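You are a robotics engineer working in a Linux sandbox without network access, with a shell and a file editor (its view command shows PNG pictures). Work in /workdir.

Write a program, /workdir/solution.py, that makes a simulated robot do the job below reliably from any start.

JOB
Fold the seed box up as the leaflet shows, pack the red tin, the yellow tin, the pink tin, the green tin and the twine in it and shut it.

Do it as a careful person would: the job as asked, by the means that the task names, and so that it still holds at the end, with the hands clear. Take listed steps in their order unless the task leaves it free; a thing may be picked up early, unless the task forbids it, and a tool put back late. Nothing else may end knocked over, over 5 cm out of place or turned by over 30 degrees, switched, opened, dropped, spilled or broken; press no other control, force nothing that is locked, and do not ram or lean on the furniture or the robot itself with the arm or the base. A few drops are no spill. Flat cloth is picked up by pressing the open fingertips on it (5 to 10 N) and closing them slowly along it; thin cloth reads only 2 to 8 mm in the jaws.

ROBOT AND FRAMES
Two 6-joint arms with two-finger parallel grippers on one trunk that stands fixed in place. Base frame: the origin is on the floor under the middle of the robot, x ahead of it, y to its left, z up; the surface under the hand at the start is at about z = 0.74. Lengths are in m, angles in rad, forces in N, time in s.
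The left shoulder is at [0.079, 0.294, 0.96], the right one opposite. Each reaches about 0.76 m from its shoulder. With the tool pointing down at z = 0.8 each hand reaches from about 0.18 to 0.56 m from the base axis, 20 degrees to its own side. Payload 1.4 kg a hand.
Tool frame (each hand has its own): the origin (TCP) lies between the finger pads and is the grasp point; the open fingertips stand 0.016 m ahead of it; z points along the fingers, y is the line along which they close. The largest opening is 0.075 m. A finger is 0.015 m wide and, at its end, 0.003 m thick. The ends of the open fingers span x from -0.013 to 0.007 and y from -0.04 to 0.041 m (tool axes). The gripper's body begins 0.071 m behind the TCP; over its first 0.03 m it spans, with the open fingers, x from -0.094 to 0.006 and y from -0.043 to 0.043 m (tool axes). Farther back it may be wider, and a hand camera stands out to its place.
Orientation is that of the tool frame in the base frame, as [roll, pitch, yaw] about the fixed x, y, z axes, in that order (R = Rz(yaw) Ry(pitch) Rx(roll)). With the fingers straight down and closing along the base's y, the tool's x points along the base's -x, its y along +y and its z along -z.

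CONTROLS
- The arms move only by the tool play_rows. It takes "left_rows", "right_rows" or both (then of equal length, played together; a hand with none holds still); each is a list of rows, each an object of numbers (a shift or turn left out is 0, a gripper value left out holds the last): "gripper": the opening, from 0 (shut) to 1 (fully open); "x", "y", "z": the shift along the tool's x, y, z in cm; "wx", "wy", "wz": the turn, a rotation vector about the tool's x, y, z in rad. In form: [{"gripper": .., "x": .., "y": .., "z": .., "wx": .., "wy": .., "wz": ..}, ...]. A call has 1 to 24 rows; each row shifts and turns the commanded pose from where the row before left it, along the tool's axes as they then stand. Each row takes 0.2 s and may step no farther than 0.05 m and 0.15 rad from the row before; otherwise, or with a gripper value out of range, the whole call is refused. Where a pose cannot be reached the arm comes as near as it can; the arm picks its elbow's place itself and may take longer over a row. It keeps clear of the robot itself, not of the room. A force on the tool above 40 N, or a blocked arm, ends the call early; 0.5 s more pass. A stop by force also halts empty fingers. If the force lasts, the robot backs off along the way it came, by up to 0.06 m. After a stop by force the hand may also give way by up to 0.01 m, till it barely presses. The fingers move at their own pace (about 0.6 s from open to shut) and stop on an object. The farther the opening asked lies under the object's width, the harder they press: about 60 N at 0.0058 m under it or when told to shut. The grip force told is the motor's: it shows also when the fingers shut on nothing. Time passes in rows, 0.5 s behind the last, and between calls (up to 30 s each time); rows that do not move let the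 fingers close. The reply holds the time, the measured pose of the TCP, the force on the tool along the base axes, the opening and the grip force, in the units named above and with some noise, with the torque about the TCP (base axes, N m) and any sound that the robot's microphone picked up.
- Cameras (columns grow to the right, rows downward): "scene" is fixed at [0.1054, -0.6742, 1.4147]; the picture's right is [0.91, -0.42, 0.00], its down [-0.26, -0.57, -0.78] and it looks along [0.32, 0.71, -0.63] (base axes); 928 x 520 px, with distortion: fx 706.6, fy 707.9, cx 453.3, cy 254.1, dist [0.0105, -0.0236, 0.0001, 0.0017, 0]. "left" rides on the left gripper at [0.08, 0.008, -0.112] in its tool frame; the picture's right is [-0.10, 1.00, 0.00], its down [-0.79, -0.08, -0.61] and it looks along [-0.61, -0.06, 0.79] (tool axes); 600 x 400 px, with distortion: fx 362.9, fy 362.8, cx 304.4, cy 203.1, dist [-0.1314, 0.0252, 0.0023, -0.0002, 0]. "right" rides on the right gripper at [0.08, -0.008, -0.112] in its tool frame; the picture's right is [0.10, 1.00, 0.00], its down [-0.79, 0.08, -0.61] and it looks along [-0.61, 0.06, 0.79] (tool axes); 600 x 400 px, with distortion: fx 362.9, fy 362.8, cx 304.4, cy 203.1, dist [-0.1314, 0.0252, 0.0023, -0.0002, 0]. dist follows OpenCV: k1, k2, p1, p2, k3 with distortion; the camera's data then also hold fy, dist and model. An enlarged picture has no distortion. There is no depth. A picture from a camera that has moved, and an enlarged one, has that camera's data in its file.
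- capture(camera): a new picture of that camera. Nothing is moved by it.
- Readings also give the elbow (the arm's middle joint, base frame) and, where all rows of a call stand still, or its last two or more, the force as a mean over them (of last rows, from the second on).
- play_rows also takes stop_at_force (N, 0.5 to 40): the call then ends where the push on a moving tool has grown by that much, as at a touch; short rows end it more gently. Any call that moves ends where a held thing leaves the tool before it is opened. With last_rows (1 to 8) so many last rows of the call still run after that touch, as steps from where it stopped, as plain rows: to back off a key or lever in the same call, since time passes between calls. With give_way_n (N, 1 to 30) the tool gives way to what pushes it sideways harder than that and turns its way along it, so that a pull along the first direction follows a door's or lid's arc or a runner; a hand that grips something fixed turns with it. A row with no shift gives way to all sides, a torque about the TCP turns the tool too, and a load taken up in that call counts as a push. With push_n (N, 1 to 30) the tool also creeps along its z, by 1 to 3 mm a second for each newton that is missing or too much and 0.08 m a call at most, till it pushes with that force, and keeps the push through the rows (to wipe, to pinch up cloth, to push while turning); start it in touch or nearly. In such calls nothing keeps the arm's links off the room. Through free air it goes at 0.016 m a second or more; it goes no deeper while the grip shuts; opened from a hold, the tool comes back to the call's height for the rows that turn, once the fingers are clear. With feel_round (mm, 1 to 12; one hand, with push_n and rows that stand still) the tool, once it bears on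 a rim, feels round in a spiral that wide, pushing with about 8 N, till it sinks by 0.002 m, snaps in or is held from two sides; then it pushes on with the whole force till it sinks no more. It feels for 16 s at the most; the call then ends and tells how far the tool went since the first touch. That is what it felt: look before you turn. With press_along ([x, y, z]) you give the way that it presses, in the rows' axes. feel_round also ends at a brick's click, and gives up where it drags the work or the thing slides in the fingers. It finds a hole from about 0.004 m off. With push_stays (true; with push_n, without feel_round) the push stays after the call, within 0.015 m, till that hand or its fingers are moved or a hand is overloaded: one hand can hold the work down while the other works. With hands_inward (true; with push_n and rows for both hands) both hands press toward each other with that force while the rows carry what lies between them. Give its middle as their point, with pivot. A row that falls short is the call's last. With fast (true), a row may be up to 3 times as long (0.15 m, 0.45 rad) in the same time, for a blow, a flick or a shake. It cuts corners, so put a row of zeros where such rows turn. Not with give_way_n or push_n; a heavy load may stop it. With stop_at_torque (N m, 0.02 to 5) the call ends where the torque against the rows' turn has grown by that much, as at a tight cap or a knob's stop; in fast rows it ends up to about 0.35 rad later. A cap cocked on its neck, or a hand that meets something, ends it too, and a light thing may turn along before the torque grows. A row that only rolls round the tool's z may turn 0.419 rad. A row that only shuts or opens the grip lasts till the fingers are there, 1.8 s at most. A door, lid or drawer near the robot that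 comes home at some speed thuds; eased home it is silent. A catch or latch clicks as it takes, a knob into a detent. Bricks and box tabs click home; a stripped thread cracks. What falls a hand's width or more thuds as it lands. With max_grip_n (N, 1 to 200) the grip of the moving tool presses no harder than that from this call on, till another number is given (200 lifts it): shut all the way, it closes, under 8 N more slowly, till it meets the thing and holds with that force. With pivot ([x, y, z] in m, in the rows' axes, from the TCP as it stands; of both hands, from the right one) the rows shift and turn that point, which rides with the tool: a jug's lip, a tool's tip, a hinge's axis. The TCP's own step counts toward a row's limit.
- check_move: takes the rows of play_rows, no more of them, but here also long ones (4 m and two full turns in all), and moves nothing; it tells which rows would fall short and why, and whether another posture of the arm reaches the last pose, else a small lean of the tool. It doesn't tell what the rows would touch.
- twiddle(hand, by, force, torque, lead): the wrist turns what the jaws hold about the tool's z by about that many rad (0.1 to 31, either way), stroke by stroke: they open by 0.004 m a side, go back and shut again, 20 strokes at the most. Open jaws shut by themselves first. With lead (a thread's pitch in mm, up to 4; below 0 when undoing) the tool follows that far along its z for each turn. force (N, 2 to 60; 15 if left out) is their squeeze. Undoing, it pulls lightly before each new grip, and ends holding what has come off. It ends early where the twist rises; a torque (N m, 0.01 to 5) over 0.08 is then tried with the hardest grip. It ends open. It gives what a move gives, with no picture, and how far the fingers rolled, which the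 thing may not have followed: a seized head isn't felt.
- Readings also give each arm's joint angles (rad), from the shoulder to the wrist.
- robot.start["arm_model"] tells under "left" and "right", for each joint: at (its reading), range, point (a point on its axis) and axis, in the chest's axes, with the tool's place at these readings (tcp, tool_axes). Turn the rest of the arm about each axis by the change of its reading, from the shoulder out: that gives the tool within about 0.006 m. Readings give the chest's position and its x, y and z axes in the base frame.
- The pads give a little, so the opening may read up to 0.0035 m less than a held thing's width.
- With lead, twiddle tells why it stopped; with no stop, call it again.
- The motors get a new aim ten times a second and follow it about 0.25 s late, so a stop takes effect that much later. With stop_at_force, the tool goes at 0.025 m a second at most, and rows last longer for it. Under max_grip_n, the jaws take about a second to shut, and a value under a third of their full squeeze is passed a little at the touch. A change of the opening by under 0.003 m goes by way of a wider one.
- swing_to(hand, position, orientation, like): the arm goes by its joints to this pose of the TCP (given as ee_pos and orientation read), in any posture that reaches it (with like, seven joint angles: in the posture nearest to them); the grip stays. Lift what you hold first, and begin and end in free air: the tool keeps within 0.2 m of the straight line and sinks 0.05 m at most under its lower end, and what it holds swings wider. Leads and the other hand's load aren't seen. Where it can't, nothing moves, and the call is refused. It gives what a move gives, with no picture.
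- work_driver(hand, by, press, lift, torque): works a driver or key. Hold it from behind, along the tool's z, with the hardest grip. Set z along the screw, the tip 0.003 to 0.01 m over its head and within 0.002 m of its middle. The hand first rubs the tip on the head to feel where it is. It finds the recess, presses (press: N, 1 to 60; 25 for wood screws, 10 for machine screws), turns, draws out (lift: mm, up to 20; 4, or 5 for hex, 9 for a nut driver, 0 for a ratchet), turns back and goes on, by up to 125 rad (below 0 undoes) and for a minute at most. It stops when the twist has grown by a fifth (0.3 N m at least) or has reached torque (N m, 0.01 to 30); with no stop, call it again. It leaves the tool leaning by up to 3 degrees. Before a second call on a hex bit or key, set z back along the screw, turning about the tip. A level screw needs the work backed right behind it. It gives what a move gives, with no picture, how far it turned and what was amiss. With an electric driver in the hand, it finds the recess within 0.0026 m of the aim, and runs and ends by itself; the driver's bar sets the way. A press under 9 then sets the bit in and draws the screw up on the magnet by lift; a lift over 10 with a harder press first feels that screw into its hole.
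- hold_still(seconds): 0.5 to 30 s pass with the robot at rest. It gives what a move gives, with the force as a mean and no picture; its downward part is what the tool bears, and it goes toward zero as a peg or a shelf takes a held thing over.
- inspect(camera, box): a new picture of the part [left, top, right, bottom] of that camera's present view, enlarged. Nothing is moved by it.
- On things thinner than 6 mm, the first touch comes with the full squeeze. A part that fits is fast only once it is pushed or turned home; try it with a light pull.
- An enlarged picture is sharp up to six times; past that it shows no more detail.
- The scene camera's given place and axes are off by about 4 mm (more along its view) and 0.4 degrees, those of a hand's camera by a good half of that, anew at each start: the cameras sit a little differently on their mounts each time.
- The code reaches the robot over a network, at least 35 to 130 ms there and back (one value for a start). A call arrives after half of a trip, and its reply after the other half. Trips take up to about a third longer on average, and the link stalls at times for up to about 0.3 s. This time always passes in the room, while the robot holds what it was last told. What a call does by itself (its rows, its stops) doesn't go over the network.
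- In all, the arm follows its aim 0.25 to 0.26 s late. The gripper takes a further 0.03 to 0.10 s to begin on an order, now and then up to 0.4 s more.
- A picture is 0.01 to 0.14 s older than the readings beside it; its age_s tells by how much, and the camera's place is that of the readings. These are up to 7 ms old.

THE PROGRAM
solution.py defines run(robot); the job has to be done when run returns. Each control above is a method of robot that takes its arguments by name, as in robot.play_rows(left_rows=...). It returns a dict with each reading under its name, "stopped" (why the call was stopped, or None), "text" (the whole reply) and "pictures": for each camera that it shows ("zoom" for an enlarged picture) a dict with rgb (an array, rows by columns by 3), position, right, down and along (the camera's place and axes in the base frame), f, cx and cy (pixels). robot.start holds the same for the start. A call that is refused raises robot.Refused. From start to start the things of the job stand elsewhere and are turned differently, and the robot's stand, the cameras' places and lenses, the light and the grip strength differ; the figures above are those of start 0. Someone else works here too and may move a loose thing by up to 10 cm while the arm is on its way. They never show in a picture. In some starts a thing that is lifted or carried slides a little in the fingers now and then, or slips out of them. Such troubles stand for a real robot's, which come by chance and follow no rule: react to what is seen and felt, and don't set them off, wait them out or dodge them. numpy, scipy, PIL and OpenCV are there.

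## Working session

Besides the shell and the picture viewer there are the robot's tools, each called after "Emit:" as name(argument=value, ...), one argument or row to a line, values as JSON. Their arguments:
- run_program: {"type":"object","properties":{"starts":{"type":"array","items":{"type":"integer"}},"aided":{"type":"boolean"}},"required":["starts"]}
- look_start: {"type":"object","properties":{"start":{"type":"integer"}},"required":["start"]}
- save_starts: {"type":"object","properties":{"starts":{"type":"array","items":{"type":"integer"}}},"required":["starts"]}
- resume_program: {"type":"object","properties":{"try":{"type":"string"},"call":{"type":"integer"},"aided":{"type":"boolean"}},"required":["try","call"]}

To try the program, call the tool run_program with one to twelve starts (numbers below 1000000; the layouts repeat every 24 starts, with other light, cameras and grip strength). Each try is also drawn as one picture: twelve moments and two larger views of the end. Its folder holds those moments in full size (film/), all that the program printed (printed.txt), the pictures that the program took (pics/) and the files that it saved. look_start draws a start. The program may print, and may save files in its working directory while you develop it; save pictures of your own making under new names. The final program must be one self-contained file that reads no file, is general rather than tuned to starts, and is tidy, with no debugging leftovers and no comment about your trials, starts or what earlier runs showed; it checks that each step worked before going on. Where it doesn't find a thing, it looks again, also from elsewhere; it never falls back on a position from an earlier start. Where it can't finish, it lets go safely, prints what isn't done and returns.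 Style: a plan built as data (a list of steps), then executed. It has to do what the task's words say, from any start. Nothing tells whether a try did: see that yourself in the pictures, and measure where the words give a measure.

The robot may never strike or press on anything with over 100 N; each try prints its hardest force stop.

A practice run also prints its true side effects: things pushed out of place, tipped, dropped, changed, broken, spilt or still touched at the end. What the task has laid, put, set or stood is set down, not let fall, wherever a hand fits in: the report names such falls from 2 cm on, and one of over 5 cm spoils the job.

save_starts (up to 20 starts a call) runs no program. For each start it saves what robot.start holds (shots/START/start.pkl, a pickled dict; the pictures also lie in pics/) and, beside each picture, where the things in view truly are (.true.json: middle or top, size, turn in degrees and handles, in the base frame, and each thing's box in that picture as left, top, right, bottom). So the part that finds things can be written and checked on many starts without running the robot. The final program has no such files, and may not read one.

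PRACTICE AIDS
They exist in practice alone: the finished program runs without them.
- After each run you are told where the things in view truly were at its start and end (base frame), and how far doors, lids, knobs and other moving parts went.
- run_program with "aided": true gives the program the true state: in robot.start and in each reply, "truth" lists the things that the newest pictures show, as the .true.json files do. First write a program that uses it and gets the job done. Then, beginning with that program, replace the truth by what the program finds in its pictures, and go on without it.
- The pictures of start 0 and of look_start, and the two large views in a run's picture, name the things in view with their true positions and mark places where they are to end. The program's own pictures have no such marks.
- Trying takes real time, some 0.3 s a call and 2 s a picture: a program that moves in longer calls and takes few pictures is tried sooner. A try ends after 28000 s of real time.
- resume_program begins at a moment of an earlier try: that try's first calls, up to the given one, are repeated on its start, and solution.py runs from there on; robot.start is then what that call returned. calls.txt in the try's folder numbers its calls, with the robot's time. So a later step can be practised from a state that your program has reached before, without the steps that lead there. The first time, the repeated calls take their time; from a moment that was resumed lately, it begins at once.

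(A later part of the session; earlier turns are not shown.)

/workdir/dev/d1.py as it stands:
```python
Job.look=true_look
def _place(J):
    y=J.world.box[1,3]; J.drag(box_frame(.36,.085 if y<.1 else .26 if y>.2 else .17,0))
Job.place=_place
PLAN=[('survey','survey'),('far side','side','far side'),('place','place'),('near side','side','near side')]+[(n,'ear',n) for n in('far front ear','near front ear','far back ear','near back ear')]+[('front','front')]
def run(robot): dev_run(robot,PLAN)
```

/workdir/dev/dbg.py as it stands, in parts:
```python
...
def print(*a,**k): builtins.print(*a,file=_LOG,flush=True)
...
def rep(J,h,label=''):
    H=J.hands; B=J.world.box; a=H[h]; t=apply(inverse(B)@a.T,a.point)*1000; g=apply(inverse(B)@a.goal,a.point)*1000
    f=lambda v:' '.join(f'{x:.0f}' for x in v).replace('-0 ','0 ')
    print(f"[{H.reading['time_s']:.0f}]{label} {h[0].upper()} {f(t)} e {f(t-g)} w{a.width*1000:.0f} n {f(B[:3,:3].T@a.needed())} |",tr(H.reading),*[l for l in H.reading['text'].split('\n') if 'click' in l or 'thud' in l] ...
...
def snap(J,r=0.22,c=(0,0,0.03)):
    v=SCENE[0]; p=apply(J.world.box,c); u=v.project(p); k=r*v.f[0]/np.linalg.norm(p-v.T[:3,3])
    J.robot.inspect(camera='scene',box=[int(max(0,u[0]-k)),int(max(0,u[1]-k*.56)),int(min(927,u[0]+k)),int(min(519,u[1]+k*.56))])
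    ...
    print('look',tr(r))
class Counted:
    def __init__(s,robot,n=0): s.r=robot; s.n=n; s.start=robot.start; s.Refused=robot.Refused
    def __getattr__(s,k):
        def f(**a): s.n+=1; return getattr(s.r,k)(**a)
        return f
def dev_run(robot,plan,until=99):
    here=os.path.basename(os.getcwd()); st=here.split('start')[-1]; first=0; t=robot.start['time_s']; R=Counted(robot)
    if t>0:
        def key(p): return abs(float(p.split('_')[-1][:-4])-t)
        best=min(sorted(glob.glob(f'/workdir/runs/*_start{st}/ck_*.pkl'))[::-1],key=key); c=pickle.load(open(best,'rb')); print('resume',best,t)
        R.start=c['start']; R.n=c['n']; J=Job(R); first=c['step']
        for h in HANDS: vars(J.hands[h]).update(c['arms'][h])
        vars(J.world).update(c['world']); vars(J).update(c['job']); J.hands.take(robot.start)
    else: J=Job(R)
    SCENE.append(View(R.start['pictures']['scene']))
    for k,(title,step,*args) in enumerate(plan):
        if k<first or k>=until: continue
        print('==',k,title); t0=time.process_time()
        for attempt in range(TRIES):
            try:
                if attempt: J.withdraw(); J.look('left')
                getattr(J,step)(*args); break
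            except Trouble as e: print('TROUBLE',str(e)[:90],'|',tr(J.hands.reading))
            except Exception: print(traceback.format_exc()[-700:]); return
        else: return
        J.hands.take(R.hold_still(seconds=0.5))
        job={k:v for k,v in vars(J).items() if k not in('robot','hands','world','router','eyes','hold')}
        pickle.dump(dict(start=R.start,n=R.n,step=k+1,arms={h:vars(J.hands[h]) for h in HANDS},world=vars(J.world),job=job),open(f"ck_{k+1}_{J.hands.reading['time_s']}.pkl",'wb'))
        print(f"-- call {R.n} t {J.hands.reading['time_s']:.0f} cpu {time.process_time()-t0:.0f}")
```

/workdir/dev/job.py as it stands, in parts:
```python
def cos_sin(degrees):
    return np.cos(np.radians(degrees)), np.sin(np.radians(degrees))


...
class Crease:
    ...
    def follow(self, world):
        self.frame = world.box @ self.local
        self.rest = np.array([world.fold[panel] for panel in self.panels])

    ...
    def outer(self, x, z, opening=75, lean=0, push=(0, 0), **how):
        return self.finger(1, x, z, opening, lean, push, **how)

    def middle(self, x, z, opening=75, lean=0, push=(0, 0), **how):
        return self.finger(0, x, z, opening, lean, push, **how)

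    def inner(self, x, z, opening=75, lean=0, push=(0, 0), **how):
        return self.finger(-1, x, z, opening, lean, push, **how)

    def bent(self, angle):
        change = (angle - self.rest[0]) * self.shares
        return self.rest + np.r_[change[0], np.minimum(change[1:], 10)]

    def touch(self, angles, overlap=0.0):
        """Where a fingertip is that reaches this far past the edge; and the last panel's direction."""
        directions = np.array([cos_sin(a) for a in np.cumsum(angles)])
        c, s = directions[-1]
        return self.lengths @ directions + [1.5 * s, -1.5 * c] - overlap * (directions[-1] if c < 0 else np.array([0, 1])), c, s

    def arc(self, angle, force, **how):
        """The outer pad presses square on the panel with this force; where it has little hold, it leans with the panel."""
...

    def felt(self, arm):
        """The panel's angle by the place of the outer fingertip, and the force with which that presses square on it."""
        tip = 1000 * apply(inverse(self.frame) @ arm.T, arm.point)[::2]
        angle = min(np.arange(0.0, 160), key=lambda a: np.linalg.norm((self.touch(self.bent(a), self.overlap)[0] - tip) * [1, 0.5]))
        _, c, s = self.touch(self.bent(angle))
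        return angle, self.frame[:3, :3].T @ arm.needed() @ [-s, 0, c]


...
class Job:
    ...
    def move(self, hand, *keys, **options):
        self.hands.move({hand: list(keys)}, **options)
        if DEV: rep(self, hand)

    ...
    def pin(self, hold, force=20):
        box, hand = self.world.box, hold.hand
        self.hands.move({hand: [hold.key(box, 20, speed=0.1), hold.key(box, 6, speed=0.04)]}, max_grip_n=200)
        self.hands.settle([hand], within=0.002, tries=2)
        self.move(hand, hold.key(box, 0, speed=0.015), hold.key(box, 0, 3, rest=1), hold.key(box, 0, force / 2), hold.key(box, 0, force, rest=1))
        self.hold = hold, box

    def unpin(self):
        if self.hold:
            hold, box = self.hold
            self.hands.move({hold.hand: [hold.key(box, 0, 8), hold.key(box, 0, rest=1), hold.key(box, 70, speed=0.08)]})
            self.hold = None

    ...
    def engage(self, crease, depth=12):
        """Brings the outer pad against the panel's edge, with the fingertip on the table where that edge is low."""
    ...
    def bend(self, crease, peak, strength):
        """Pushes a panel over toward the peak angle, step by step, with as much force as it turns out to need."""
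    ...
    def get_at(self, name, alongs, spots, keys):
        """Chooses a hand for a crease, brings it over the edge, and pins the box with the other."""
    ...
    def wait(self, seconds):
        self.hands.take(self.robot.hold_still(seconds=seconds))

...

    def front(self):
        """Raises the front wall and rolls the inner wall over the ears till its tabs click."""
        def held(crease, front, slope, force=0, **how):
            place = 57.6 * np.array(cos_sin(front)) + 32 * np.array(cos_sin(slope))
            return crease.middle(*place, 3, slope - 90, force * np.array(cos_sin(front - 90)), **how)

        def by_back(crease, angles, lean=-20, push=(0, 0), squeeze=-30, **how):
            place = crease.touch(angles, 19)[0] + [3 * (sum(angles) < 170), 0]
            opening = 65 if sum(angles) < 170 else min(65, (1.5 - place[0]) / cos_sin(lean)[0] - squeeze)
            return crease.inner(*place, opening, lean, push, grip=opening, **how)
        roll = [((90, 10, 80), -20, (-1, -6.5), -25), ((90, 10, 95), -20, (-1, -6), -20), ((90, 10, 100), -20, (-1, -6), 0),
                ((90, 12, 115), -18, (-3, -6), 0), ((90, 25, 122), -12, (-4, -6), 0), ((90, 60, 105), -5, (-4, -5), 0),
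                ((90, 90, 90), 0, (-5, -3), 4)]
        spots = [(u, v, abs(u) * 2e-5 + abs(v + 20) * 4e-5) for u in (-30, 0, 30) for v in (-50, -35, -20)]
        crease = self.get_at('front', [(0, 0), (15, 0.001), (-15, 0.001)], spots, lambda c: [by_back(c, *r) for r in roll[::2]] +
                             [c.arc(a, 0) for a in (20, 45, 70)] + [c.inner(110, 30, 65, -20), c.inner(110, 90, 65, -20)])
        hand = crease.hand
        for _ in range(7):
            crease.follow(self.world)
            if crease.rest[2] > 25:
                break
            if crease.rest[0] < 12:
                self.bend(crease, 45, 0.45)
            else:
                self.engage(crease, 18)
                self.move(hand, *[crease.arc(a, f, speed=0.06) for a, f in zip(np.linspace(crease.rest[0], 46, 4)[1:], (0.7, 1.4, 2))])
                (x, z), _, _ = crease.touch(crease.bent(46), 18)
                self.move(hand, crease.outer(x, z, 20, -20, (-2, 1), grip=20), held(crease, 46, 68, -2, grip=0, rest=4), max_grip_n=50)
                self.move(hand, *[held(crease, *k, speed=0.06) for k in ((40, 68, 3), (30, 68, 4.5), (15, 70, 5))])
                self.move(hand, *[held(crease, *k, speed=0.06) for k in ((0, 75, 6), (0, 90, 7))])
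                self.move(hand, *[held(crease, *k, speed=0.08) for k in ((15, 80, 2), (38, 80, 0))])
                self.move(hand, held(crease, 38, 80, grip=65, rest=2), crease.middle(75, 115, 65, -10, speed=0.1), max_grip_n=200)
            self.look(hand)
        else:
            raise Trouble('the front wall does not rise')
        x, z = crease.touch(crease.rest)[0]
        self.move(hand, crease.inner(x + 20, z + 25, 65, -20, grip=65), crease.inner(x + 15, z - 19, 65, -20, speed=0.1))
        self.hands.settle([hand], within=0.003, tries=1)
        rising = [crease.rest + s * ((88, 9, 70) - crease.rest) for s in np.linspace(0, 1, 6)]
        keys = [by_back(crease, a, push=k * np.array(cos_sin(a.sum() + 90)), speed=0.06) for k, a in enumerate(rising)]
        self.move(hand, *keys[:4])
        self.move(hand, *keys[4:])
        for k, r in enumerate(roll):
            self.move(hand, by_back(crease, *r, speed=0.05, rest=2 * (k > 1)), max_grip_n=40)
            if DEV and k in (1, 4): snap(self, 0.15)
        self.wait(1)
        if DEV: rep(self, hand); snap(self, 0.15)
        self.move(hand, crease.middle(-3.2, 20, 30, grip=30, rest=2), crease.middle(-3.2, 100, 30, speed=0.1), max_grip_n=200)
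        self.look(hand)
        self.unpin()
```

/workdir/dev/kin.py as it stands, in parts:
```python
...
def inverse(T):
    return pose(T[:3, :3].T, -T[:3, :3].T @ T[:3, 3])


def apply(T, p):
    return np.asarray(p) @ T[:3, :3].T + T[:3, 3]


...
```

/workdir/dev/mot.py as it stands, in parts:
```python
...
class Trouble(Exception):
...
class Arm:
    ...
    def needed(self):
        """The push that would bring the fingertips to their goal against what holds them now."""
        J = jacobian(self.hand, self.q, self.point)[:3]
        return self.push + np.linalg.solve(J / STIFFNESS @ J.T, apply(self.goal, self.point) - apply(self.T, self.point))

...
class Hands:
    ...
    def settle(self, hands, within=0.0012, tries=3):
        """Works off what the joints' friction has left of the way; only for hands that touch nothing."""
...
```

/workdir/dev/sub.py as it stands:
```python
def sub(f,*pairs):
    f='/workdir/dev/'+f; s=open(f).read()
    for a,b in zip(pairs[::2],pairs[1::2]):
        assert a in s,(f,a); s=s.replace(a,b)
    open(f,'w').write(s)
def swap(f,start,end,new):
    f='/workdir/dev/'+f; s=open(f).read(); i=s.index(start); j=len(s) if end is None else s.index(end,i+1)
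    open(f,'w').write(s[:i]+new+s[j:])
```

View /tmp/a.png

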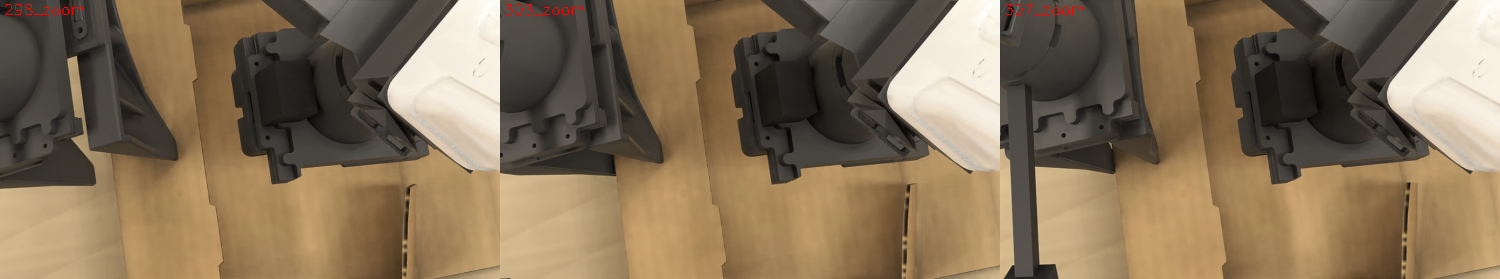

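```bash
cd /workdir; A=1 N=70 dev/lg 028 5; ls runs/028_start5 runs/028_start5/film; ls pics | head
```

```text
## 5
resume /workdir/runs/024_start5/ck_8_366.9.pkl 371.7
== 8 front
arrange 0.0183 {'name': 'front', 'along': 0, 'hand': 'left', 'flip': 1, 'pitch': 0, 'overlap': 12, 'length': 107.4} [0, -50] [ 0.   5.7 -8.2]
look box 364 83 1 NBE=78 FBE=78 NFE=77 FFE=78 NS=81
[383] R -1 -55 -1 e -1 -5 -3 w0 n 0 1 -20 | FS=80
[387] L 3 193 -0 e 2 0 1 w75 n 0 0 -1 | 
[389] L 3 181 -1 e 3 -3 0 w75 n 0 -5 -3 | 
[391] L 3 158 57 e 3 -8 -0 w70 n 0 -2 -0 | front=4
[392] L 4 139 76 e 4 -12 1 w54 n 0 0 -0 | 
[394] L 0 187 75 e 0 1 1 w75 n 0 0 -1 | 
look 
[399] L -4 193 -1 e -4 0 0 w75 n 0 0 -0 | 
[401] L -4 185 -2 e -4 1 -0 w75 n 0 -6 -3 | 
[403] L -3 161 55 e -3 -1 -2 w66 n 0 -3 1 | inner=8 top=9 front=28
[404] L -3 147 72 e -3 -1 -1 w51 n 0 -2 1 | inner=9 top=10 front=38
[405] L -2 131 85 e -2 0 -1 w36 n 0 -2 1 | front=50 NFE=78
[407] L 1 185 74 e 1 -1 -2 w75 n 0 0 1 | inner=0 top=0 front=18 NFE=77
look 
[412] L -1 189 15 e -1 1 0 w75 n 0 0 -0 | 
[413] L 3 175 17 e 3 -4 2 w75 n 0 -1 -1 | 
[415] L 2 137 69 e 2 0 0 w40 n 0 -2 0 | inner=6 top=7 front=49
[417] L 1 124 75 e 1 -5 3 w2 n 0 -1 0 | front=52 FS=78
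[419] L 4 145 45 e 4 2 0 w2 n 0 1 -5 | box 364 84 1 inner=38 top=14 front=16
[420] L 3 135 30 e 3 1 -2 w2 n 0 0 -6 | inner=78 top=11 front=-0
[422] L 1 129 63 e 1 2 -4 w2 n 0 0 2 | inner=41 top=3 front=36
[424] L 0 153 116 e 0 1 1 w65 n 0 0 -1 | inner=37 NS=78 top=1 front=16
look 
[425] L -1 177 37 e -1 1 -0 w65 n 0 0 -0 | 
[428] L -2 94 76 e -2 1 -0 w65 n 0 -3 -2 | inner=62 top=8 front=53
[429] L -3 57 64 e -2 6 -2 w65 n 0 -3 -5 | top=12 inner=82 front=75 NFE=90 FFE=88 FS=76
[430] L -2 47 59 e -2 3 0 w61 n 0 -2 -7 | front=85 NFE=105 FFE=103 FS=77
[431] L -2 41 56 e -2 -4 5 w55 n 0 -1 -8 | top=10 front=91 NFE=113 FFE=111 FS=79
[432] L -3 43 53 e -3 -3 5 w37 n 1 -1 -8 | top=8 inner=85 front=93 NFE=116 FFE=114 FS=81
[433] L -3 46 54 e -3 -4 14 w32 n 1 -5 -13 | top=7 inner=87
[435] L -2 50 53 e -2 -6 21 w26 n 1 -6 -17 | top=4 inner=91
[437] L -1 53 53 e -1 -9 28 w24 n 1 -6 -20 | FS=82
[438] L -1 58 52 e -1 -11 32 w23 n 1 -6 -20 | top=6
[440] L -1 58 52 e -1 -11 32 w22 n 1 -6 -20 | inner=93 FS=83
[442] L 0 74 103 e 0 1 3 w30 n 0 0 -2 | inner=53 top=1 front=52 NFE=80 FS=80 FFE=80
look 
-- call 268 t 445 cpu 2
runs/028_start5:
calls.txt
ck_9_445.2.pkl
film
film.png
log.txt
pics
printed.txt
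solution.py
v000.pkl
v001.pkl
v002.pkl
v003.pkl
v004.pkl

runs/028_start5/film:
00_371s.png
01_371s.png
02_391s.png
03_391s.png
04_391s.png
05_412s.png
06_412s.png
07_435s.png
08_435s.png
09_435s.png
10_445s.png
11_445s.png
```

View /workdir/start0/pics/000_scene.png

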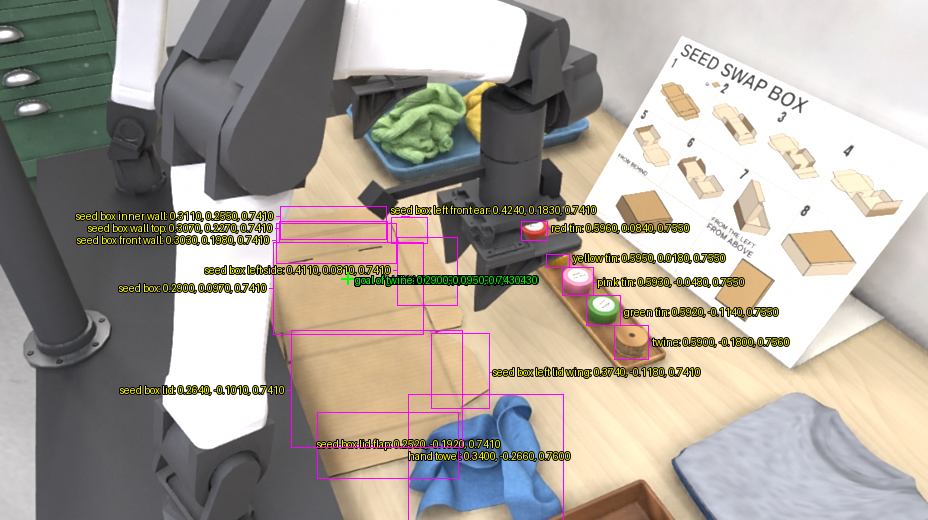

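```bash
cd /workdir/dev; cat > /tmp/e.py <<'EOF'
import sys; sys.path.insert(0,'/workdir/dev')
from sub import *
swap('job.py',"    def front(self):",None,'''    def front(self):
        """Raises the front wall, and breaks the inner wall's crease with that wall in the jaws."""
        def held(crease, front, slope, force=0, **how):
            place = 57.6 * np.array(cos_sin(front)) + 32 * np.array(cos_sin(slope))
            return crease.middle(*place, 3, slope - 90, force * np.array(cos_sin(front - 90)), **how)
        spots = [(u, v, abs(u) * 2e-5 + abs(v + 20) * 4e-5) for u in (-30, 0, 30) for v in (-50, -35, -20)]
        crease = self.get_at('front', [(0, 0), (15, 0.001), (-15, 0.001)], spots, lambda c: [c.roll(s, 0) for s in (150, 200, 270)] +
                             [c.arc(a, 0) for a in (20, 45, 70)] + [c.inner(110, 30, 65, -20), c.inner(110, 90, 65, -20), held(c, 97, 115)])
        hand = crease.hand
        for _ in range(7):
            crease.follow(self.world)
            if crease.rest[2] > 20:
                break
            if crease.rest[0] < 12:
                self.bend(crease, 45, 0.45)
            else:
                self.engage(crease, 18)
                self.move(hand, *[crease.arc(a, f, speed=0.06) for a, f in zip(np.linspace(crease.rest[0], 46, 4)[1:], (0.7, 1.4, 2))])
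                (x, z), _, _ = crease.touch(crease.bent(46), 18)
                self.move(hand, crease.outer(x, z, 20, -20, (-2, 1), grip=20), held(crease, 46, 68, -2, grip=0, rest=4), max_grip_n=50)
                self.move(hand, *[held(crease, *k, speed=0.06) for k in ((40, 68, 3), (30, 68, 4.5), (15, 70, 5), (0, 75, 6), (0, 90, 7))])
                self.move(hand, *[held(crease, *k, speed=0.08) for k in ((15, 80, 2), (38, 85, -1), (60, 97, -3), (80, 108, -4), (98, 118, -5))])
                self.wait(2)
                self.move(hand, *[held(crease, *k, speed=0.08) for k in ((80, 108, -2), (58, 95, 0))])
                self.move(hand, held(crease, 58, 95, grip=65, rest=2), crease.middle(45, 125, 65, -10, speed=0.1), max_grip_n=200)
            self.look(hand)
        else:
            raise Trouble('the front wall does not rise')
        self.crease = crease

    def roll(self):
        crease = self.crease
        crease.follow(self.world)
        hand, arm = crease.hand, self.hands[crease.hand]
        if DEV: self.hold = self.hold or self.held
        x, z = crease.touch(crease.rest)[0]
        self.move(hand, crease.inner(x + 20, z + 25, 65, -20, grip=65), crease.inner(x + 12, z - 12, 65, -20, speed=0.1))
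        self.hands.settle([hand], within=0.003, tries=1)
        keys = []
        for s in np.linspace(0, 1, 5):
            angles = crease.rest + s * ((90, 6, 56) - crease.rest)
            keys.append(crease.inner(*crease.touch(angles, 12)[0] + [3 - 2 * s, 0], 65, -20, 4.5 * s * np.array(cos_sin(angles.sum() + 90)), speed=0.06))
        self.move(hand, *keys)
        slope, force = 152, 5
        for _ in range(14):
            self.move(hand, crease.roll(min(slope + 16, 270), force, speed=0.05, rest=1), max_grip_n=15 if slope < 215 else 50)
            x, z = 1000 * apply(inverse(crease.frame) @ arm.T, arm.point)[::2]
            slope, force = np.degrees(np.arctan2(z - 57, x + 3)) % 360, np.clip(-arm.needed()[2], 5, 18)
            if DEV: print('slope', round(slope), 'r', round(np.hypot(z - 57, x + 3)))
            if slope > 258:
                break
        self.wait(1)
        if DEV: rep(self, hand); snap(self, 0.15)
        self.move(hand, crease.middle(-3.2, 20, 30, grip=30, rest=2), crease.middle(-3.2, 100, 30, speed=0.1), max_grip_n=200)
        self.look(hand)
        self.unpin()
''')
sub('job.py','''    def felt(self, arm):''','''    def roll(self, slope, force, **how):
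        """The inner fingertip bears down on the inner wall; past level, the outer pad backs the front wall."""
        top = np.interp(slope, (150, 200, 230, 270), (6, 12, 30, 90))
        place = self.touch((90, top, slope - 90 - top), 11)[0]
        lean = np.interp(slope, (200, 260), (-20, 0))
        opening = min(65, (1.5 - place[0]) / cos_sin(lean)[0] + np.interp(slope, (165, 195, 270), (25, 0, -4)))
        return self.inner(*place, opening, lean, (np.interp(slope, (150, 180, 230, 270), (-2, 0, 0, -4)), -force), grip=opening, **how)

    def felt(self, arm):''')
sub('job.py',"        self.hold = hold, box\n","        self.hold = hold, box\n        if DEV: self.held = self.hold\n")
sub('d1.py',"[('front','front')]","[('front','front'),('roll','roll')]")
EOF
python3 /tmp/e.py; ./mk d1
```

```text
(no output)
```

Emit:
resume_program(
  try="024_start5",
  call=209,
  aided=true,
)

```text
start 5: the program crashed; ended at 432 s after 43 calls; force stops 0; side effects: swap box is still touched; picture: runs/029_start5/film.png
truly, at the start (base frame, m): seed box middle [0.358, 0.067, 0.741], turned 172.0 degrees; red tin middle [0.574, -0.141, 0.755], turned 143.0 degrees; seed box inside top [0.357, 0.065, 0.743], turned 172.0 degrees; yellow tin middle [0.582, -0.076, 0.755], turned 160.0 degrees; pink tin middle [0.59, -0.01, 0.755], turned 177.0 degrees; green tin middle [0.598, 0.055, 0.755], turned -166.0 degrees; twine middle [0.606, 0.121, 0.756], turned 83.0 degrees; seed box front wall middle [0.371, 0.168, 0.741], turned to -0.0 degrees (shut 90.0, open 0.0); seed box wall top middle [0.375, 0.197, 0.741], turned to -0.0 degrees (shut 90.0, open 0.0); seed box inner wall middle [0.379, 0.225, 0.741], turned to -0.0 degrees (shut 90.0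, open 0.0); seed box right front ear middle [0.25, 0.185, 0.741], turned to -0.0 degrees (shut 90.0, open 0.0); red sock middle [0.314, -0.519, 0.767]; seed box left front ear middle [0.492, 0.153, 0.741], turned to -0.0 degrees (shut 90.0, open 0.0); seed box right side middle [0.237, 0.083, 0.741], turned to 0.0 degrees (shut 90.0, open 0.0); dark wooden tray middle [0.378, -0.515, 0.76], turned -90.0 degrees; seed box left side middle [0.479, 0.051, 0.741], turned to 0.0 degrees (shut 90.0, open 0.0)
truly, at the end (base frame, m): seed box middle [0.364, 0.084, 0.741], turned -179.0 degrees; red tin middle [0.574, -0.141, 0.755], turned 143.0 degrees; seed box inside top [0.364, 0.082, 0.743], turned -179.0 degrees; yellow tin middle [0.582, -0.076, 0.755], turned 160.0 degrees; pink tin middle [0.59, -0.01, 0.755], turned 177.0 degrees; green tin middle [0.598, 0.055, 0.755], turned -166.0 degrees; twine middle [0.606, 0.121, 0.756], turned 83.0 degrees; seed box back wall middle [0.366, -0.019, 0.742], turned to 0.2 degrees (shut 90.0, open 0.0); seed box right back ear middle [0.289, 0.003, 0.773], turned to 78.1 degrees (shut 90.0, open 0.0); seed box inner wall middle [0.361, 0.199, 0.811], turned to 36.4 degrees (shut 90.0, open 0.0); seed box left back ear middle [0.441, 0.006, 0.773], turned to 77.8 degrees (shut 90.0, open 0.0); seed box wall top middle [0.361, 0.195, 0.783], turned to 0.3 degrees (shut 90.0, open 0.0); seed box right side middle [0.261, 0.082, 0.766], turned to 75.1 degrees (shut 90.0, open 0.0); seed box left side middle [0.467, 0.086, 0.766], turned to 75.5 degrees (shut 90.0, open 0.0); seed box front wall middle [0.362, 0.177, 0.761], turned to 49.7 degrees (shut 90.0, open 0.0); seed box left front ear middle [0.437, 0.164, 0.773],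 turned to 78.1 degrees (shut 90.0, open 0.0)
truly, parts that move: seed box front wall turns from 90 (shut) to 0 (open) degrees: -0 at the start, -0.1 to 93.7 on the way, 49.7 at the end; seed box wall top turns from 90 (shut) to 0 (open) degrees: -0 at the start, -0.9 to 10.6 on the way, 0.3 at the end; seed box inner wall turns from 90 (shut) to 0 (open) degrees: -0 at the start, -0.5 to 79.5 on the way, 36.4 at the end; seed box right front ear turns from 90 (shut) to 0 (open) degrees: -0 at the start, -0 to 104.2 on the way, 78.9 at the end; seed box left front ear turns from 90 (shut) to 0 (open) degrees: -0 at the start, -0 to 104.6 on the way, 78.1 at the end; seed box right side turns from 90 (shut) to 0 (open) degrees: 0 at the start, 0 to 80.8 on the way, 75.1 at the end; seed box left side turns from 90 (shut) to 0 (open) degrees: 0 at the start, 0 to 75.5 on the way, 75.5 at the end; seed box right back ear turns from 90 (shut) to 0 (open) degrees: 78.1 at the start, 78.1 to 78.1 on the way, 78.1 at the end
Traceback (most recent call last):
  File "solution.py", line 1288, in run
    def run(robot): dev_run(robot,PLAN)
                    ~~~~~~~^^^^^^^^^^^^
  File "solution.py", line 1279, in dev_run
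    pickle.dump(dict(start=R.start,n=R.n,step=k+1,arms={h:vars(J.hands[h]) for h in HANDS},world=vars(J.world),job=job),open(f"ck_{k+1}_{J.hands.reading['time_s']}.pkl",'wb'))
    ~~~~~~~~~~~^^^^^^^^^^^^^^^^^^^^^^^^^^^^^^^^^^^^^^^^^^^^^^^^^^^^^^^^^^^^^^^^^^^^^^^^^^^^^^^^^^^^^^^^^^^^^^^^^^^^^^^^^^^^^^^^^^^^^^^^^^^^^^^^^^^^^^^^^^^^^^^^^^^^^^^^^^^^^^^^
_pickle.PicklingError: Can't pickle <class '<run_path>.Hold'>: import of module '<run_path>' failed
```

```bash
cd /workdir; A=1 N=70 F="front=18" dev/lg 029 5
```

```text
## 5
```

```bash
cd /workdir/dev; A=1 N=70 lg=1 ./lg 029 5 | tail -22; cat > /tmp/e.py <<'EOF'
import sys; sys.path.insert(0,'/workdir/dev')
from sub import *
sub('dbg.py',"class Counted:",'''def pk(o):
    if type(o).__name__ in('Hold','Crease'): return {'__c':type(o).__name__,'v':vars(o)}
    if isinstance(o,tuple): return tuple(map(pk,o))
    return o
def unpk(o):
    if isinstance(o,dict) and '__c' in o:
        n=object.__new__(globals()[o['__c']]); vars(n).update(o['v']); return n
    if isinstance(o,tuple): return tuple(map(unpk,o))
    return o
class Counted:''',"job={k:v for k,v in vars(J).items() if k not in('robot','hands','world','router','eyes','hold')}","job={k:pk(v) for k,v in vars(J).items() if k not in('robot','hands','world','router','eyes')}",
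"vars(J).update(c['job'])","vars(J).update({k:unpk(v) for k,v in c['job'].items()})")
sub('job.py',"        if DEV: self.held = self.hold\n","","        if DEV: self.hold = self.hold or self.held\n","")
EOF
python3 /tmp/e.py; ./mk d1; rm /workdir/runs/029_start5/ck_9*
```

```text
[390] L 3 192 0 e 3 -1 2 w75 n 0 0 -1 | 
[391] L 1 181 -1 e 1 -3 0 w75 n 0 -5 -3 | 
[394] L 5 153 59 e 5 -12 1 w70 n 0 -1 -1 | front=2
[394] L 3 140 76 e 3 -11 1 w54 n 0 0 -0 | 
[397] L 0 187 74 e 0 1 2 w73 n 0 0 -1 | 
look 
[402] L -1 193 -1 e -1 0 0 w73 n 0 0 -0 | 
[403] L -1 186 -2 e -1 2 -0 w74 n 0 -6 -3 | 
[406] L -2 162 55 e -2 -2 -2 w70 n 0 -3 1 | inner=9 top=10 front=25
[407] L -1 148 73 e -1 -2 -2 w53 n 0 -2 2 | front=36
[408] L -1 129 88 e -1 -2 -1 w36 n 0 -2 1 | front=51 NFE=79 NS=79
[410] L -1 185 76 e -1 0 -2 w75 n 0 0 1 | inner=0 top=-0 front=19 NFE=77
look 
[415] L 3 188 18 e 3 0 3 w75 n 0 0 -2 | 
[416] L 2 175 18 e 2 -3 3 w75 n 0 -1 -2 | 
[418] L 3 138 72 e 3 1 2 w40 n 0 -2 -1 | inner=6 top=6 front=48
[420] L 3 126 77 e 3 -3 6 w2 n 0 -2 -1 | inner=8 top=8 front=51 NS=78
[423] L 3 135 34 e 3 1 2 w2 n 0 0 -8 | inner=80 top=10 front=-0
[425] L 2 54 86 e 2 0 1 w2 n 0 -5 -1 | box 364 84 1 inner=25 top=0 front=94 FFE=105 NFE=104 NS=75
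[429] L 4 104 83 e 4 -1 3 w2 n 0 0 -1 | inner=36 front=58 FFE=79 NFE=79
[431] L 5 123 130 e 5 1 5 w64 n -1 -1 -3 | FS=76 front=50
look 
```

Emit:
resume_program(
  try="024_start5",
  call=209,
  aided=true,
)

```text
start 5: the program ran to its end; ended at 481 s after 84 calls; force stops 0; side effects: swap box front is still touched; swap box inner is still touched; picture: runs/030_start5/film.png
truly, at the start (base frame, m): seed box middle [0.358, 0.067, 0.741], turned 172.0 degrees; red tin middle [0.574, -0.141, 0.755], turned 143.0 degrees; seed box inside top [0.357, 0.065, 0.743], turned 172.0 degrees; yellow tin middle [0.582, -0.076, 0.755], turned 160.0 degrees; pink tin middle [0.59, -0.01, 0.755], turned 177.0 degrees; green tin middle [0.598, 0.055, 0.755], turned -166.0 degrees; twine middle [0.606, 0.121, 0.756], turned 83.0 degrees; seed box front wall middle [0.371, 0.168, 0.741], turned to -0.0 degrees (shut 90.0, open 0.0); seed box wall top middle [0.375, 0.197, 0.741], turned to -0.0 degrees (shut 90.0, open 0.0); seed box inner wall middle [0.379, 0.225, 0.741], turned to -0.0 degrees (shut 90.0, open 0.0); seed box right front ear middle [0.25, 0.185, 0.741], turned to -0.0 degrees (shut 90.0, open 0.0); red sock middle [0.314, -0.519, 0.767]; seed box left front ear middle [0.492, 0.153, 0.741], turned to -0.0 degrees (shut 90.0, open 0.0); seed box right side middle [0.237, 0.083, 0.741], turned to 0.0 degrees (shut 90.0, open 0.0); dark wooden tray middle [0.378, -0.515, 0.76], turned -90.0 degrees; seed box left side middle [0.479, 0.051, 0.741], turned to 0.0 degrees (shut 90.0, open 0.0)
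truly, at the end (base frame, m): seed box middle [0.36, 0.099, 0.784], turned -178.0 degrees; red tin middle [0.574, -0.141, 0.755], turned 143.0 degrees; seed box inside top [0.36, 0.097, 0.785], turned -178.0 degrees; yellow tin middle [0.582, -0.076, 0.755], turned 160.0 degrees; pink tin middle [0.59, -0.01, 0.755], turned 177.0 degrees; green tin middle [0.598, 0.055, 0.755], turned -166.0 degrees; twine middle [0.606, 0.121, 0.756], turned 83.0 degrees; seed box wall top middle [0.358, 0.166, 0.857], turned to 12.8 degrees (shut 90.0, open 0.0); seed box inner wall middle [0.359, 0.144, 0.846], turned to 104.5 degrees (shut 90.0, open 0.0); seed box front wall middle [0.358, 0.17, 0.828], turned to 82.5 degrees (shut 90.0, open 0.0); seed box left front ear middle [0.426, 0.158, 0.824], turned to 106.7 degrees (shut 90.0, open 0.0); seed box right back ear middle [0.291, 0.013, 0.791], turned to 77.7 degrees (shut 90.0, open 0.0); seed box back wall middle [0.362, 0.0, 0.76], turned to 1.9 degrees (shut 90.0, open 0.0); seed box left back ear middle [0.43, 0.018, 0.788], turned to 77.5 degrees (shut 90.0, open 0.0); seed box right side middle [0.261, 0.09, 0.809], turned to 85.1 degrees (shut 90.0, open 0.0); seed box left side middle [0.456, 0.095, 0.809], turned to 91.8 degrees (shut 90.0, open 0.0)
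truly, parts that move: seed box front wall turns from 90 (shut) to 0 (open) degrees: -0 at the start, -0 to 94.4 on the way, 82.5 at the end; seed box wall top turns from 90 (shut) to 0 (open) degrees: -0 at the start, -0.9 to 51.8 on the way, 12.8 at the end; seed box inner wall turns from 90 (shut) to 0 (open) degrees: -0 at the start, -0.5 to 120.2 on the way, 104.5 at the end; seed box right front ear turns from 90 (shut) to 0 (open) degrees: -0 at the start, -0 to 112.9 on the way, 88.5 at the end; seed box left front ear turns from 90 (shut) to 0 (open) degrees: -0 at the start, -0 to 116.2 on the way, 106.7 at the end; seed box right side turns from 90 (shut) to 0 (open) degrees: 0 at the start, 0 to 87.5 on the way, 85.1 at the end; seed box left side turns from 90 (shut) to 0 (open) degrees: 0 at the start, 0 to 92.1 on the way, 91.8 at the end; seed box right back ear turns from 90 (shut) to 0 (open) degrees: 78.1 at the start, 77.7 to 78.1 on the way, 77.7 at the end
```

```bash
cd /workdir; A=1 N=70 F="^-- call" dev/lg 030 5
```

```text
## 5
-- call 251 t 432 cpu 2
== 9 roll
[433] L 1 133 82 e 1 2 -0 w65 n 0 -1 -1 | NFE=77
[435] L -1 44 74 e -1 0 -2 w65 n 0 -2 -3 | top=6 inner=58 front=90 FFE=94 NFE=94
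[436] L -1 40 69 e -1 2 1 w65 n 0 -2 -6 | inner=64 front=92 FFE=97 NFE=97
slope 161 r 35
[437] L -1 39 65 e -1 3 4 w59 n 0 -2 -9 | top=7 inner=68
slope 167 r 35
[439] L -1 41 60 e -1 4 3 w55 n 0 -2 -12 | inner=75 NS=77
slope 174 r 33
[440] L -1 41 56 e -1 4 4 w53 n 0 -2 -15 | top=9 inner=80 FFE=98 NFE=98
slope 182 r 32
[441] L -1 40 54 e -1 2 7 w43 n 0 -2 -20 | inner=83 NS=79
slope 186 r 34
[442] L -1 40 51 e -1 1 7 w43 n 0 -2 -22 | inner=85
slope 189 r 34
[443] L -1 40 50 e -1 1 8 w42 n 0 -2 -23 | inner=88 NS=80
slope 192 r 34
[444] L -1 41 47 e -1 1 7 w40 n 0 -2 -22 | inner=93 FFE=96 NFE=96
slope 197 r 34
[446] L -1 44 35 e -1 3 -2 w38 n 0 0 -17 | inner=111 top=12 front=90 FFE=90 NFE=90 NS=82
slope 217 r 37
[447] L -1 50 29 e -1 1 2 w30 n 0 -1 -19 | inner=114 top=23 NS=84
slope 230 r 37
[448] L 0 54 25 e 0 0 5 w25 n 0 -2 -21 | inner=116 top=30
slope 239 r 37
[449] L 0 59 24 e 0 0 7 w20 n 0 -3 -22 | inner=117 top=39 NS=86
slope 246 r 37
TROUBLE stopped in row 2 (left hand): the held thing left the tool; the commanded pose is now the  | box 362 87 1 inner=120 top=52 NS=88
look box 362 89 1 inner=68 top=25 front=52 FFE=79 NFE=80 NS=81
[459] L 1 82 61 e 1 0 -3 w65 n 0 1 2 | top=27 inner=78 front=50
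[461] L -2 43 69 e -2 -2 -7 w65 n 0 0 0 | box 362 72 1 inner=74 front=58 FFE=80 NS=79
[462] L -2 38 64 e -2 0 -3 w65 n 0 0 -4 | inner=78 front=61 FFE=85 NFE=83
slope 168 r 36
[463] L -1 32 60 e -1 -5 4 w54 n 0 1 -6 | front=68 FFE=96 NFE=94 FS=79
slope 176 r 42
[464] L -1 31 57 e -1 -6 6 w46 n 0 1 -8 | box 362 71 1 inner=79 top=25 front=73 FFE=102 NFE=100
slope 180 r 43
[465] L -1 33 55 e -1 -5 7 w44 n 0 0 -11 | front=74 FFE=104 NFE=102 FS=80
slope 182 r 41
[466] L -1 32 52 e -1 -6 6 w44 n 0 1 -12 | inner=82 front=76 FFE=106 NFE=103 FS=84
slope 186 r 42
[468] L -1 27 47 e -1 -11 3 w44 n 0 3 -11 | inner=86 top=23 front=83 FFE=116 NFE=113 FS=89
slope 192 r 47
[469] L 0 30 44 e 0 -10 4 w41 n 0 2 -11 | inner=90 top=27 front=80 FFE=110 NFE=88 FS=92
slope 197 r 45
[470] L -1 30 43 e -1 -11 6 w41 n 0 2 -12 | inner=94 top=23
slope 198 r 45
[471] L -1 30 43 e -1 -11 6 w41 n 0 2 -12 | 
slope 198 r 46
[472] L -1 30 43 e -1 -11 6 w40 n 0 2 -13 | 
slope 198 r 46
[473] L -1 30 42 e -1 -11 6 w40 n 0 2 -14 | FFE=109
slope 199 r 46
[474] L -1 31 42 e -1 -11 6 w40 n 0 2 -15 | 
slope 199 r 45
[475] L -1 30 42 e -1 -11 6 w40 n 0 2 -16 | 
slope 199 r 46
[476] L -1 31 42 e -1 -10 6 w40 n 0 2 -17 | 
slope 200 r 45
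[477] L -1 31 42 e -1 -10 6 w40 n 0 2 -17 | FFE=108
[480] L -2 66 100 e -2 -8 -0 w32 n 0 2 1 | box 359 99 2 tilt 14 top=12 inner=105 front=83 back=1 NS=85
look box 360 99 2 tilt 14
-- call 293 t 481 cpu 0
```

```bash
cd /workdir/dev; cat > /tmp/e.py <<'EOF'
import sys; sys.path.insert(0,'/workdir/dev')
from sub import *
swap('job.py',"        slope, force = 152, 5",None,'''        slope, force = 152, 7
        for _ in range(12):
            self.move(hand, crease.roll(slope + 18, force, speed=0.05, rest=1), max_grip_n=20)
            x, z = 1000 * apply(inverse(crease.frame) @ arm.T, arm.point)[::2]
            slope, force = np.degrees(np.arctan2(z - 57, x + 3)) % 360, np.clip(-arm.needed()[2] + 1, 7, 20)
            if slope > 222:
                break
        keys = [crease.roll(s, 14, speed=0.1) for s in (245, 258, 270)]
        for key in keys:
            key.grip = 0
        keys[-1].rest = 4
        self.move(hand, *keys, max_grip_n=50)
        if DEV: print(self.hands.reading['text'][-300:])
        self.wait(1)
        if DEV: rep(self, hand); snap(self, 0.15)
        self.move(hand, crease.middle(-3.2, 16, 30, grip=60, rest=2), crease.middle(-3.2, 100, 30, speed=0.1), max_grip_n=200)
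        self.look(hand)
        self.unpin()
''')
EOF
python3 /tmp/e.py; ./mk d1
```

```text
(no output)
```

Emit:
resume_program(
  try="030_start5",
  call=251,
  aided=true,
)

```text
start 5: the program ran to its end; ended at 455 s after 18 calls; force stops 0; side effects: none; picture: runs/031_start5/film.png
truly, at the start (base frame, m): seed box middle [0.358, 0.067, 0.741], turned 172.0 degrees; red tin middle [0.574, -0.141, 0.755], turned 143.0 degrees; seed box inside top [0.357, 0.065, 0.743], turned 172.0 degrees; yellow tin middle [0.582, -0.076, 0.755], turned 160.0 degrees; pink tin middle [0.59, -0.01, 0.755], turned 177.0 degrees; green tin middle [0.598, 0.055, 0.755], turned -166.0 degrees; twine middle [0.606, 0.121, 0.756], turned 83.0 degrees; seed box front wall middle [0.371, 0.168, 0.741], turned to -0.0 degrees (shut 90.0, open 0.0); seed box wall top middle [0.375, 0.197, 0.741], turned to -0.0 degrees (shut 90.0, open 0.0); seed box inner wall middle [0.379, 0.225, 0.741], turned to -0.0 degrees (shut 90.0, open 0.0); seed box right front ear middle [0.25, 0.185, 0.741], turned to -0.0 degrees (shut 90.0, open 0.0); red sock middle [0.314, -0.519, 0.767]; seed box left front ear middle [0.492, 0.153, 0.741], turned to -0.0 degrees (shut 90.0, open 0.0); seed box right side middle [0.237, 0.083, 0.741], turned to 0.0 degrees (shut 90.0, open 0.0); dark wooden tray middle [0.378, -0.515, 0.76], turned -90.0 degrees; seed box left side middle [0.479, 0.051, 0.741], turned to 0.0 degrees (shut 90.0, open 0.0)
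truly, at the end (base frame, m): seed box middle [0.364, 0.084, 0.741], turned -179.0 degrees; red tin middle [0.574, -0.141, 0.755], turned 143.0 degrees; seed box inside top [0.364, 0.082, 0.743], turned -179.0 degrees; yellow tin middle [0.582, -0.076, 0.755], turned 160.0 degrees; pink tin middle [0.59, -0.01, 0.755], turned 177.0 degrees; green tin middle [0.598, 0.055, 0.755], turned -166.0 degrees; twine middle [0.606, 0.121, 0.756], turned 83.0 degrees; seed box inner wall middle [0.362, 0.173, 0.802], turned to 68.8 degrees (shut 90.0, open 0.0); seed box right back ear middle [0.292, 0.003, 0.771], turned to 78.0 degrees (shut 90.0, open 0.0); seed box wall top middle [0.362, 0.193, 0.785], turned to 25.5 degrees (shut 90.0, open 0.0); seed box back wall middle [0.366, -0.018, 0.742], turned to 0.1 degrees (shut 90.0, open 0.0); seed box front wall middle [0.362, 0.176, 0.762], turned to 51.5 degrees (shut 90.0, open 0.0); seed box left back ear middle [0.439, 0.006, 0.772], turned to 77.8 degrees (shut 90.0, open 0.0); seed box left front ear middle [0.435, 0.164, 0.772], turned to 79.4 degrees (shut 90.0, open 0.0); seed box right front ear middle [0.29, 0.161, 0.771], turned to 80.0 degrees (shut 90.0, open 0.0); seed box right side middle [0.263, 0.082, 0.767], turned to 80.6 degrees (shut 90.0, open 0.0)
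truly, parts that move: seed box front wall turns from 90 (shut) to 0 (open) degrees: -0 at the start, -0 to 94.3 on the way, 51.5 at the end; seed box wall top turns from 90 (shut) to 0 (open) degrees: -0 at the start, -0.9 to 56 on the way, 25.5 at the end; seed box inner wall turns from 90 (shut) to 0 (open) degrees: -0 at the start, -0.5 to 123.2 on the way, 68.8 at the end; seed box right front ear turns from 90 (shut) to 0 (open) degrees: -0 at the start, -0 to 106.2 on the way, 80 at the end; seed box left front ear turns from 90 (shut) to 0 (open) degrees: -0 at the start, -0 to 106.7 on the way, 79.4 at the end; seed box right side turns from 90 (shut) to 0 (open) degrees: 0 at the start, 0 to 87.5 on the way, 80.6 at the end; seed box left side turns from 90 (shut) to 0 (open) degrees: 0 at the start, 0 to 75.2 on the way, 75.2 at the end; seed box right back ear turns from 90 (shut) to 0 (open) degrees: 78.1 at the start, 78 to 78.1 on the way, 78 at the end
```

```bash
cd /workdir; A=1 N=40 dev/lg 031 5
```

```text
## 5
resume /workdir/runs/030_start5/ck_9_431.5.pkl 431.1
== 9 roll
[432] L 1 132 82 e 1 2 0 w65 n 0 -1 -0 | box 364 84 1 inner=34 NBE=78 FBE=78 front=50 NS=75 FS=75 NFE=77
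[435] L -1 44 74 e -1 0 -3 w65 n 0 -1 -3 | top=6 inner=58 front=91 FFE=94 NFE=94
[436] L -1 42 67 e -1 4 1 w65 n 0 -2 -9 | inner=65 FFE=97 NFE=97
[437] L -1 41 62 e -1 5 4 w56 n 0 -3 -13 | top=7 inner=72 NS=76
[438] L -2 41 58 e -2 4 5 w50 n 0 -3 -18 | inner=78
[440] L -2 40 53 e -2 3 5 w43 n 0 -2 -22 | top=9 inner=82 FFE=98 NFE=98 NS=78
[441] L -2 40 52 e -2 1 9 w41 n 1 -3 -25 | inner=84
[442] L -2 41 50 e -2 1 9 w41 n 0 -2 -25 | top=10 inner=87 NS=80
[443] L -2 44 46 e -1 4 7 w45 n 0 -3 -25 | inner=94 FFE=96 NFE=96 NS=81
[444] L -1 45 33 e -1 2 -0 w36 n 0 0 -20 | inner=113 top=13 front=90 FFE=90 NFE=90 NS=83
[445] L -1 50 28 e -1 0 4 w31 n 0 -1 -22 | top=22 NS=84
[447] L 0 63 24 e 0 -6 12 w19 n 0 -4 -21 | inner=118 top=40 NS=86
ht_finger_force: 37.6
right_joint angles: [0.641, 0.7, 0.0, 2.103, -0.211, 1.306, 1.25]
right_elbow: [0.2124, -0.186, 1.1622]
left joints allow a turn about the tool's z of: [2.618, -1.571]
chest position: [-0.0003, -0.0, 0.9599]
chest axes: [[1.0, 0.0, 0.0004], [0.0, 1.0, 0.0], [-0.0004, 0.0, 1.0]]
[449] L 0 67 22 e 0 -1 10 w8 n 0 -4 -20 | inner=123 top=56 NS=88
[451] L 2 71 101 e 2 -2 1 w60 n 0 0 -0 | inner=69 top=26 front=52 NS=81 FFE=79 NFE=80
look 
-- call 269 t 455 cpu 0
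```

```bash
cd /workdir/dev; cat > p4.py <<'EOF'
def probe(self):
    crease = self.crease
    crease.follow(self.world)
    hand, arm = crease.hand, self.hands[crease.hand]
    x, z = crease.touch(crease.rest)[0]
    self.move(hand, crease.inner(x + 20, z + 25, 65, -20, grip=65), crease.inner(x + 12, z - 12, 65, -20, speed=0.1))
    self.hands.settle([hand], within=0.003, tries=1)
    keys = []
    for s in np.linspace(0, 1, 5):
        angles = crease.rest + s * ((90, 6, 56) - crease.rest)
        keys.append(crease.inner(*crease.touch(angles, 12)[0] + [3 - 2 * s, 0], 65, -20, 4.5 * s * np.array(cos_sin(angles.sum() + 90)), speed=0.06))
    self.hands.move({hand:keys})
    slope, force = 152, 7
    for _ in range(12):
        self.hands.move({hand:[crease.roll(slope + 18, force, speed=0.05, rest=1)]}, max_grip_n=20)
        x, z = 1000 * apply(inverse(crease.frame) @ arm.T, arm.point)[::2]
        slope, force = np.degrees(np.arctan2(z - 57, x + 3)) % 360, np.clip(-arm.needed()[2] + 1, 7, 20)
        if slope > 222:
            break
    keys = [crease.roll(s, 14, speed=0.1) for s in (245, 258, 270)]
    for key in keys:
        key.grip = 0
    keys[-1].rest = 4
    self.move(hand, *keys, max_grip_n=20)
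    def t(label,*keys,**o):
        try: self.hands.move({hand:list(keys)},**o)
        except Trouble as e: print('T',str(e)[:60])
        rep(self,hand,label)
    m=lambda x=0,lean=0,f=10,**k: crease.middle(-3.2+x,20,9,lean,(0,-f),**k)
    t('rest',m(rest=15))
    for g in (10,50,8,50,8): t(f'g{g}',m(rest=8),max_grip_n=g)
    for k in range(2):
        t('in',m(-8,8,rest=2),max_grip_n=12); t('out',m(8,-8,rest=2))
    for g in (12,40):
        t('leanin',m(0,18,rest=2),max_grip_n=g); t('leanout',m(0,-18,rest=2)); t('mid',m(rest=2))
    snap(self,0.15); self.look(hand)
Job.probe=probe
PLAN[-1]=('probe','probe')
EOF
./mk d1 p4
```

```text
(no output)
```

Emit:
resume_program(
  try="030_start5",
  call=251,
  aided=true,
)

```text
start 5: the program ran to its end; ended at 483 s after 31 calls; force stops 0; side effects: swap box is still touched; swap box front is still touched; swap box inner is still touched; picture: runs/032_start5/film.png
truly, at the start (base frame, m): seed box middle [0.358, 0.067, 0.741], turned 172.0 degrees; red tin middle [0.574, -0.141, 0.755], turned 143.0 degrees; seed box inside top [0.357, 0.065, 0.743], turned 172.0 degrees; yellow tin middle [0.582, -0.076, 0.755], turned 160.0 degrees; pink tin middle [0.59, -0.01, 0.755], turned 177.0 degrees; green tin middle [0.598, 0.055, 0.755], turned -166.0 degrees; twine middle [0.606, 0.121, 0.756], turned 83.0 degrees; seed box front wall middle [0.371, 0.168, 0.741], turned to -0.0 degrees (shut 90.0, open 0.0); seed box wall top middle [0.375, 0.197, 0.741], turned to -0.0 degrees (shut 90.0, open 0.0); seed box inner wall middle [0.379, 0.225, 0.741], turned to -0.0 degrees (shut 90.0, open 0.0); seed box right front ear middle [0.25, 0.185, 0.741], turned to -0.0 degrees (shut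 90.0, open 0.0); red sock middle [0.314, -0.519, 0.767]; seed box left front ear middle [0.492, 0.153, 0.741], turned to -0.0 degrees (shut 90.0, open 0.0); seed box right side middle [0.237, 0.083, 0.741], turned to 0.0 degrees (shut 90.0, open 0.0); dark wooden tray middle [0.378, -0.515, 0.76], turned -90.0 degrees; seed box left side middle [0.479, 0.051, 0.741], turned to 0.0 degrees (shut 90.0, open 0.0)
truly, at the end (base frame, m): seed box middle [0.364, 0.092, 0.742], turned -178.0 degrees; red tin middle [0.574, -0.141, 0.755], turned 143.0 degrees; seed box inside top [0.364, 0.091, 0.743], turned -178.0 degrees; yellow tin middle [0.582, -0.076, 0.755], turned 160.0 degrees; pink tin middle [0.59, -0.01, 0.755], turned 177.0 degrees; green tin middle [0.598, 0.055, 0.755], turned -166.0 degrees; twine middle [0.606, 0.121, 0.756], turned 83.0 degrees; seed box front wall middle [0.361, 0.169, 0.767], turned to 90.5 degrees (shut 90.0, open 0.0); seed box inner wall middle [0.361, 0.163, 0.771], turned to 120.0 degrees (shut 90.0, open 0.0); seed box wall top middle [0.361, 0.165, 0.795], turned to 59.4 degrees (shut 90.0, open 0.0); seed box back wall middle [0.369, -0.01, 0.741], turned to 0.2 degrees (shut 90.0, open 0.0); seed box right back ear middle [0.298, 0.01, 0.768], turned to 78.0 degrees (shut 90.0, open 0.0); seed box left back ear middle [0.437, 0.016, 0.768], turned to 77.7 degrees (shut 90.0, open 0.0); seed box right side middle [0.267, 0.088, 0.767], turned to 87.9 degrees (shut 90.0, open 0.0); seed box left side middle [0.462, 0.096, 0.767], turned to 87.9 degrees (shut 90.0, open 0.0); seed box lid middle [0.373, -0.107, 0.742], turned to -0.1 degrees (shut 90.0, open 0.0)
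truly, parts that move: seed box front wall turns from 90 (shut) to 0 (open) degrees: -0 at the start, -0 to 92 on the way, 90.5 at the end; seed box wall top turns from 90 (shut) to 0 (open) degrees: -0 at the start, -0 to 60 on the way, 59.4 at the end; seed box inner wall turns from 90 (shut) to 0 (open) degrees: -0 at the start, -0 to 123.5 on the way, 120 at the end; seed box right front ear turns from 90 (shut) to 0 (open) degrees: -0 at the start, -0 to 97.9 on the way, 90 at the end; seed box left front ear turns from 90 (shut) to 0 (open) degrees: -0 at the start, -0 to 97.9 on the way, 90 at the end; seed box right side turns from 90 (shut) to 0 (open) degrees: 0 at the start, 0 to 88 on the way, 87.9 at the end; seed box left side turns from 90 (shut) to 0 (open) degrees: 0 at the start, 0 to 87.9 on the way, 87.9 at the end; seed box back wall turns from 90 (shut) to 0 (open) degrees: 0.2 at the start, -1.3 to 7 on the way, 0.2 at the end
```

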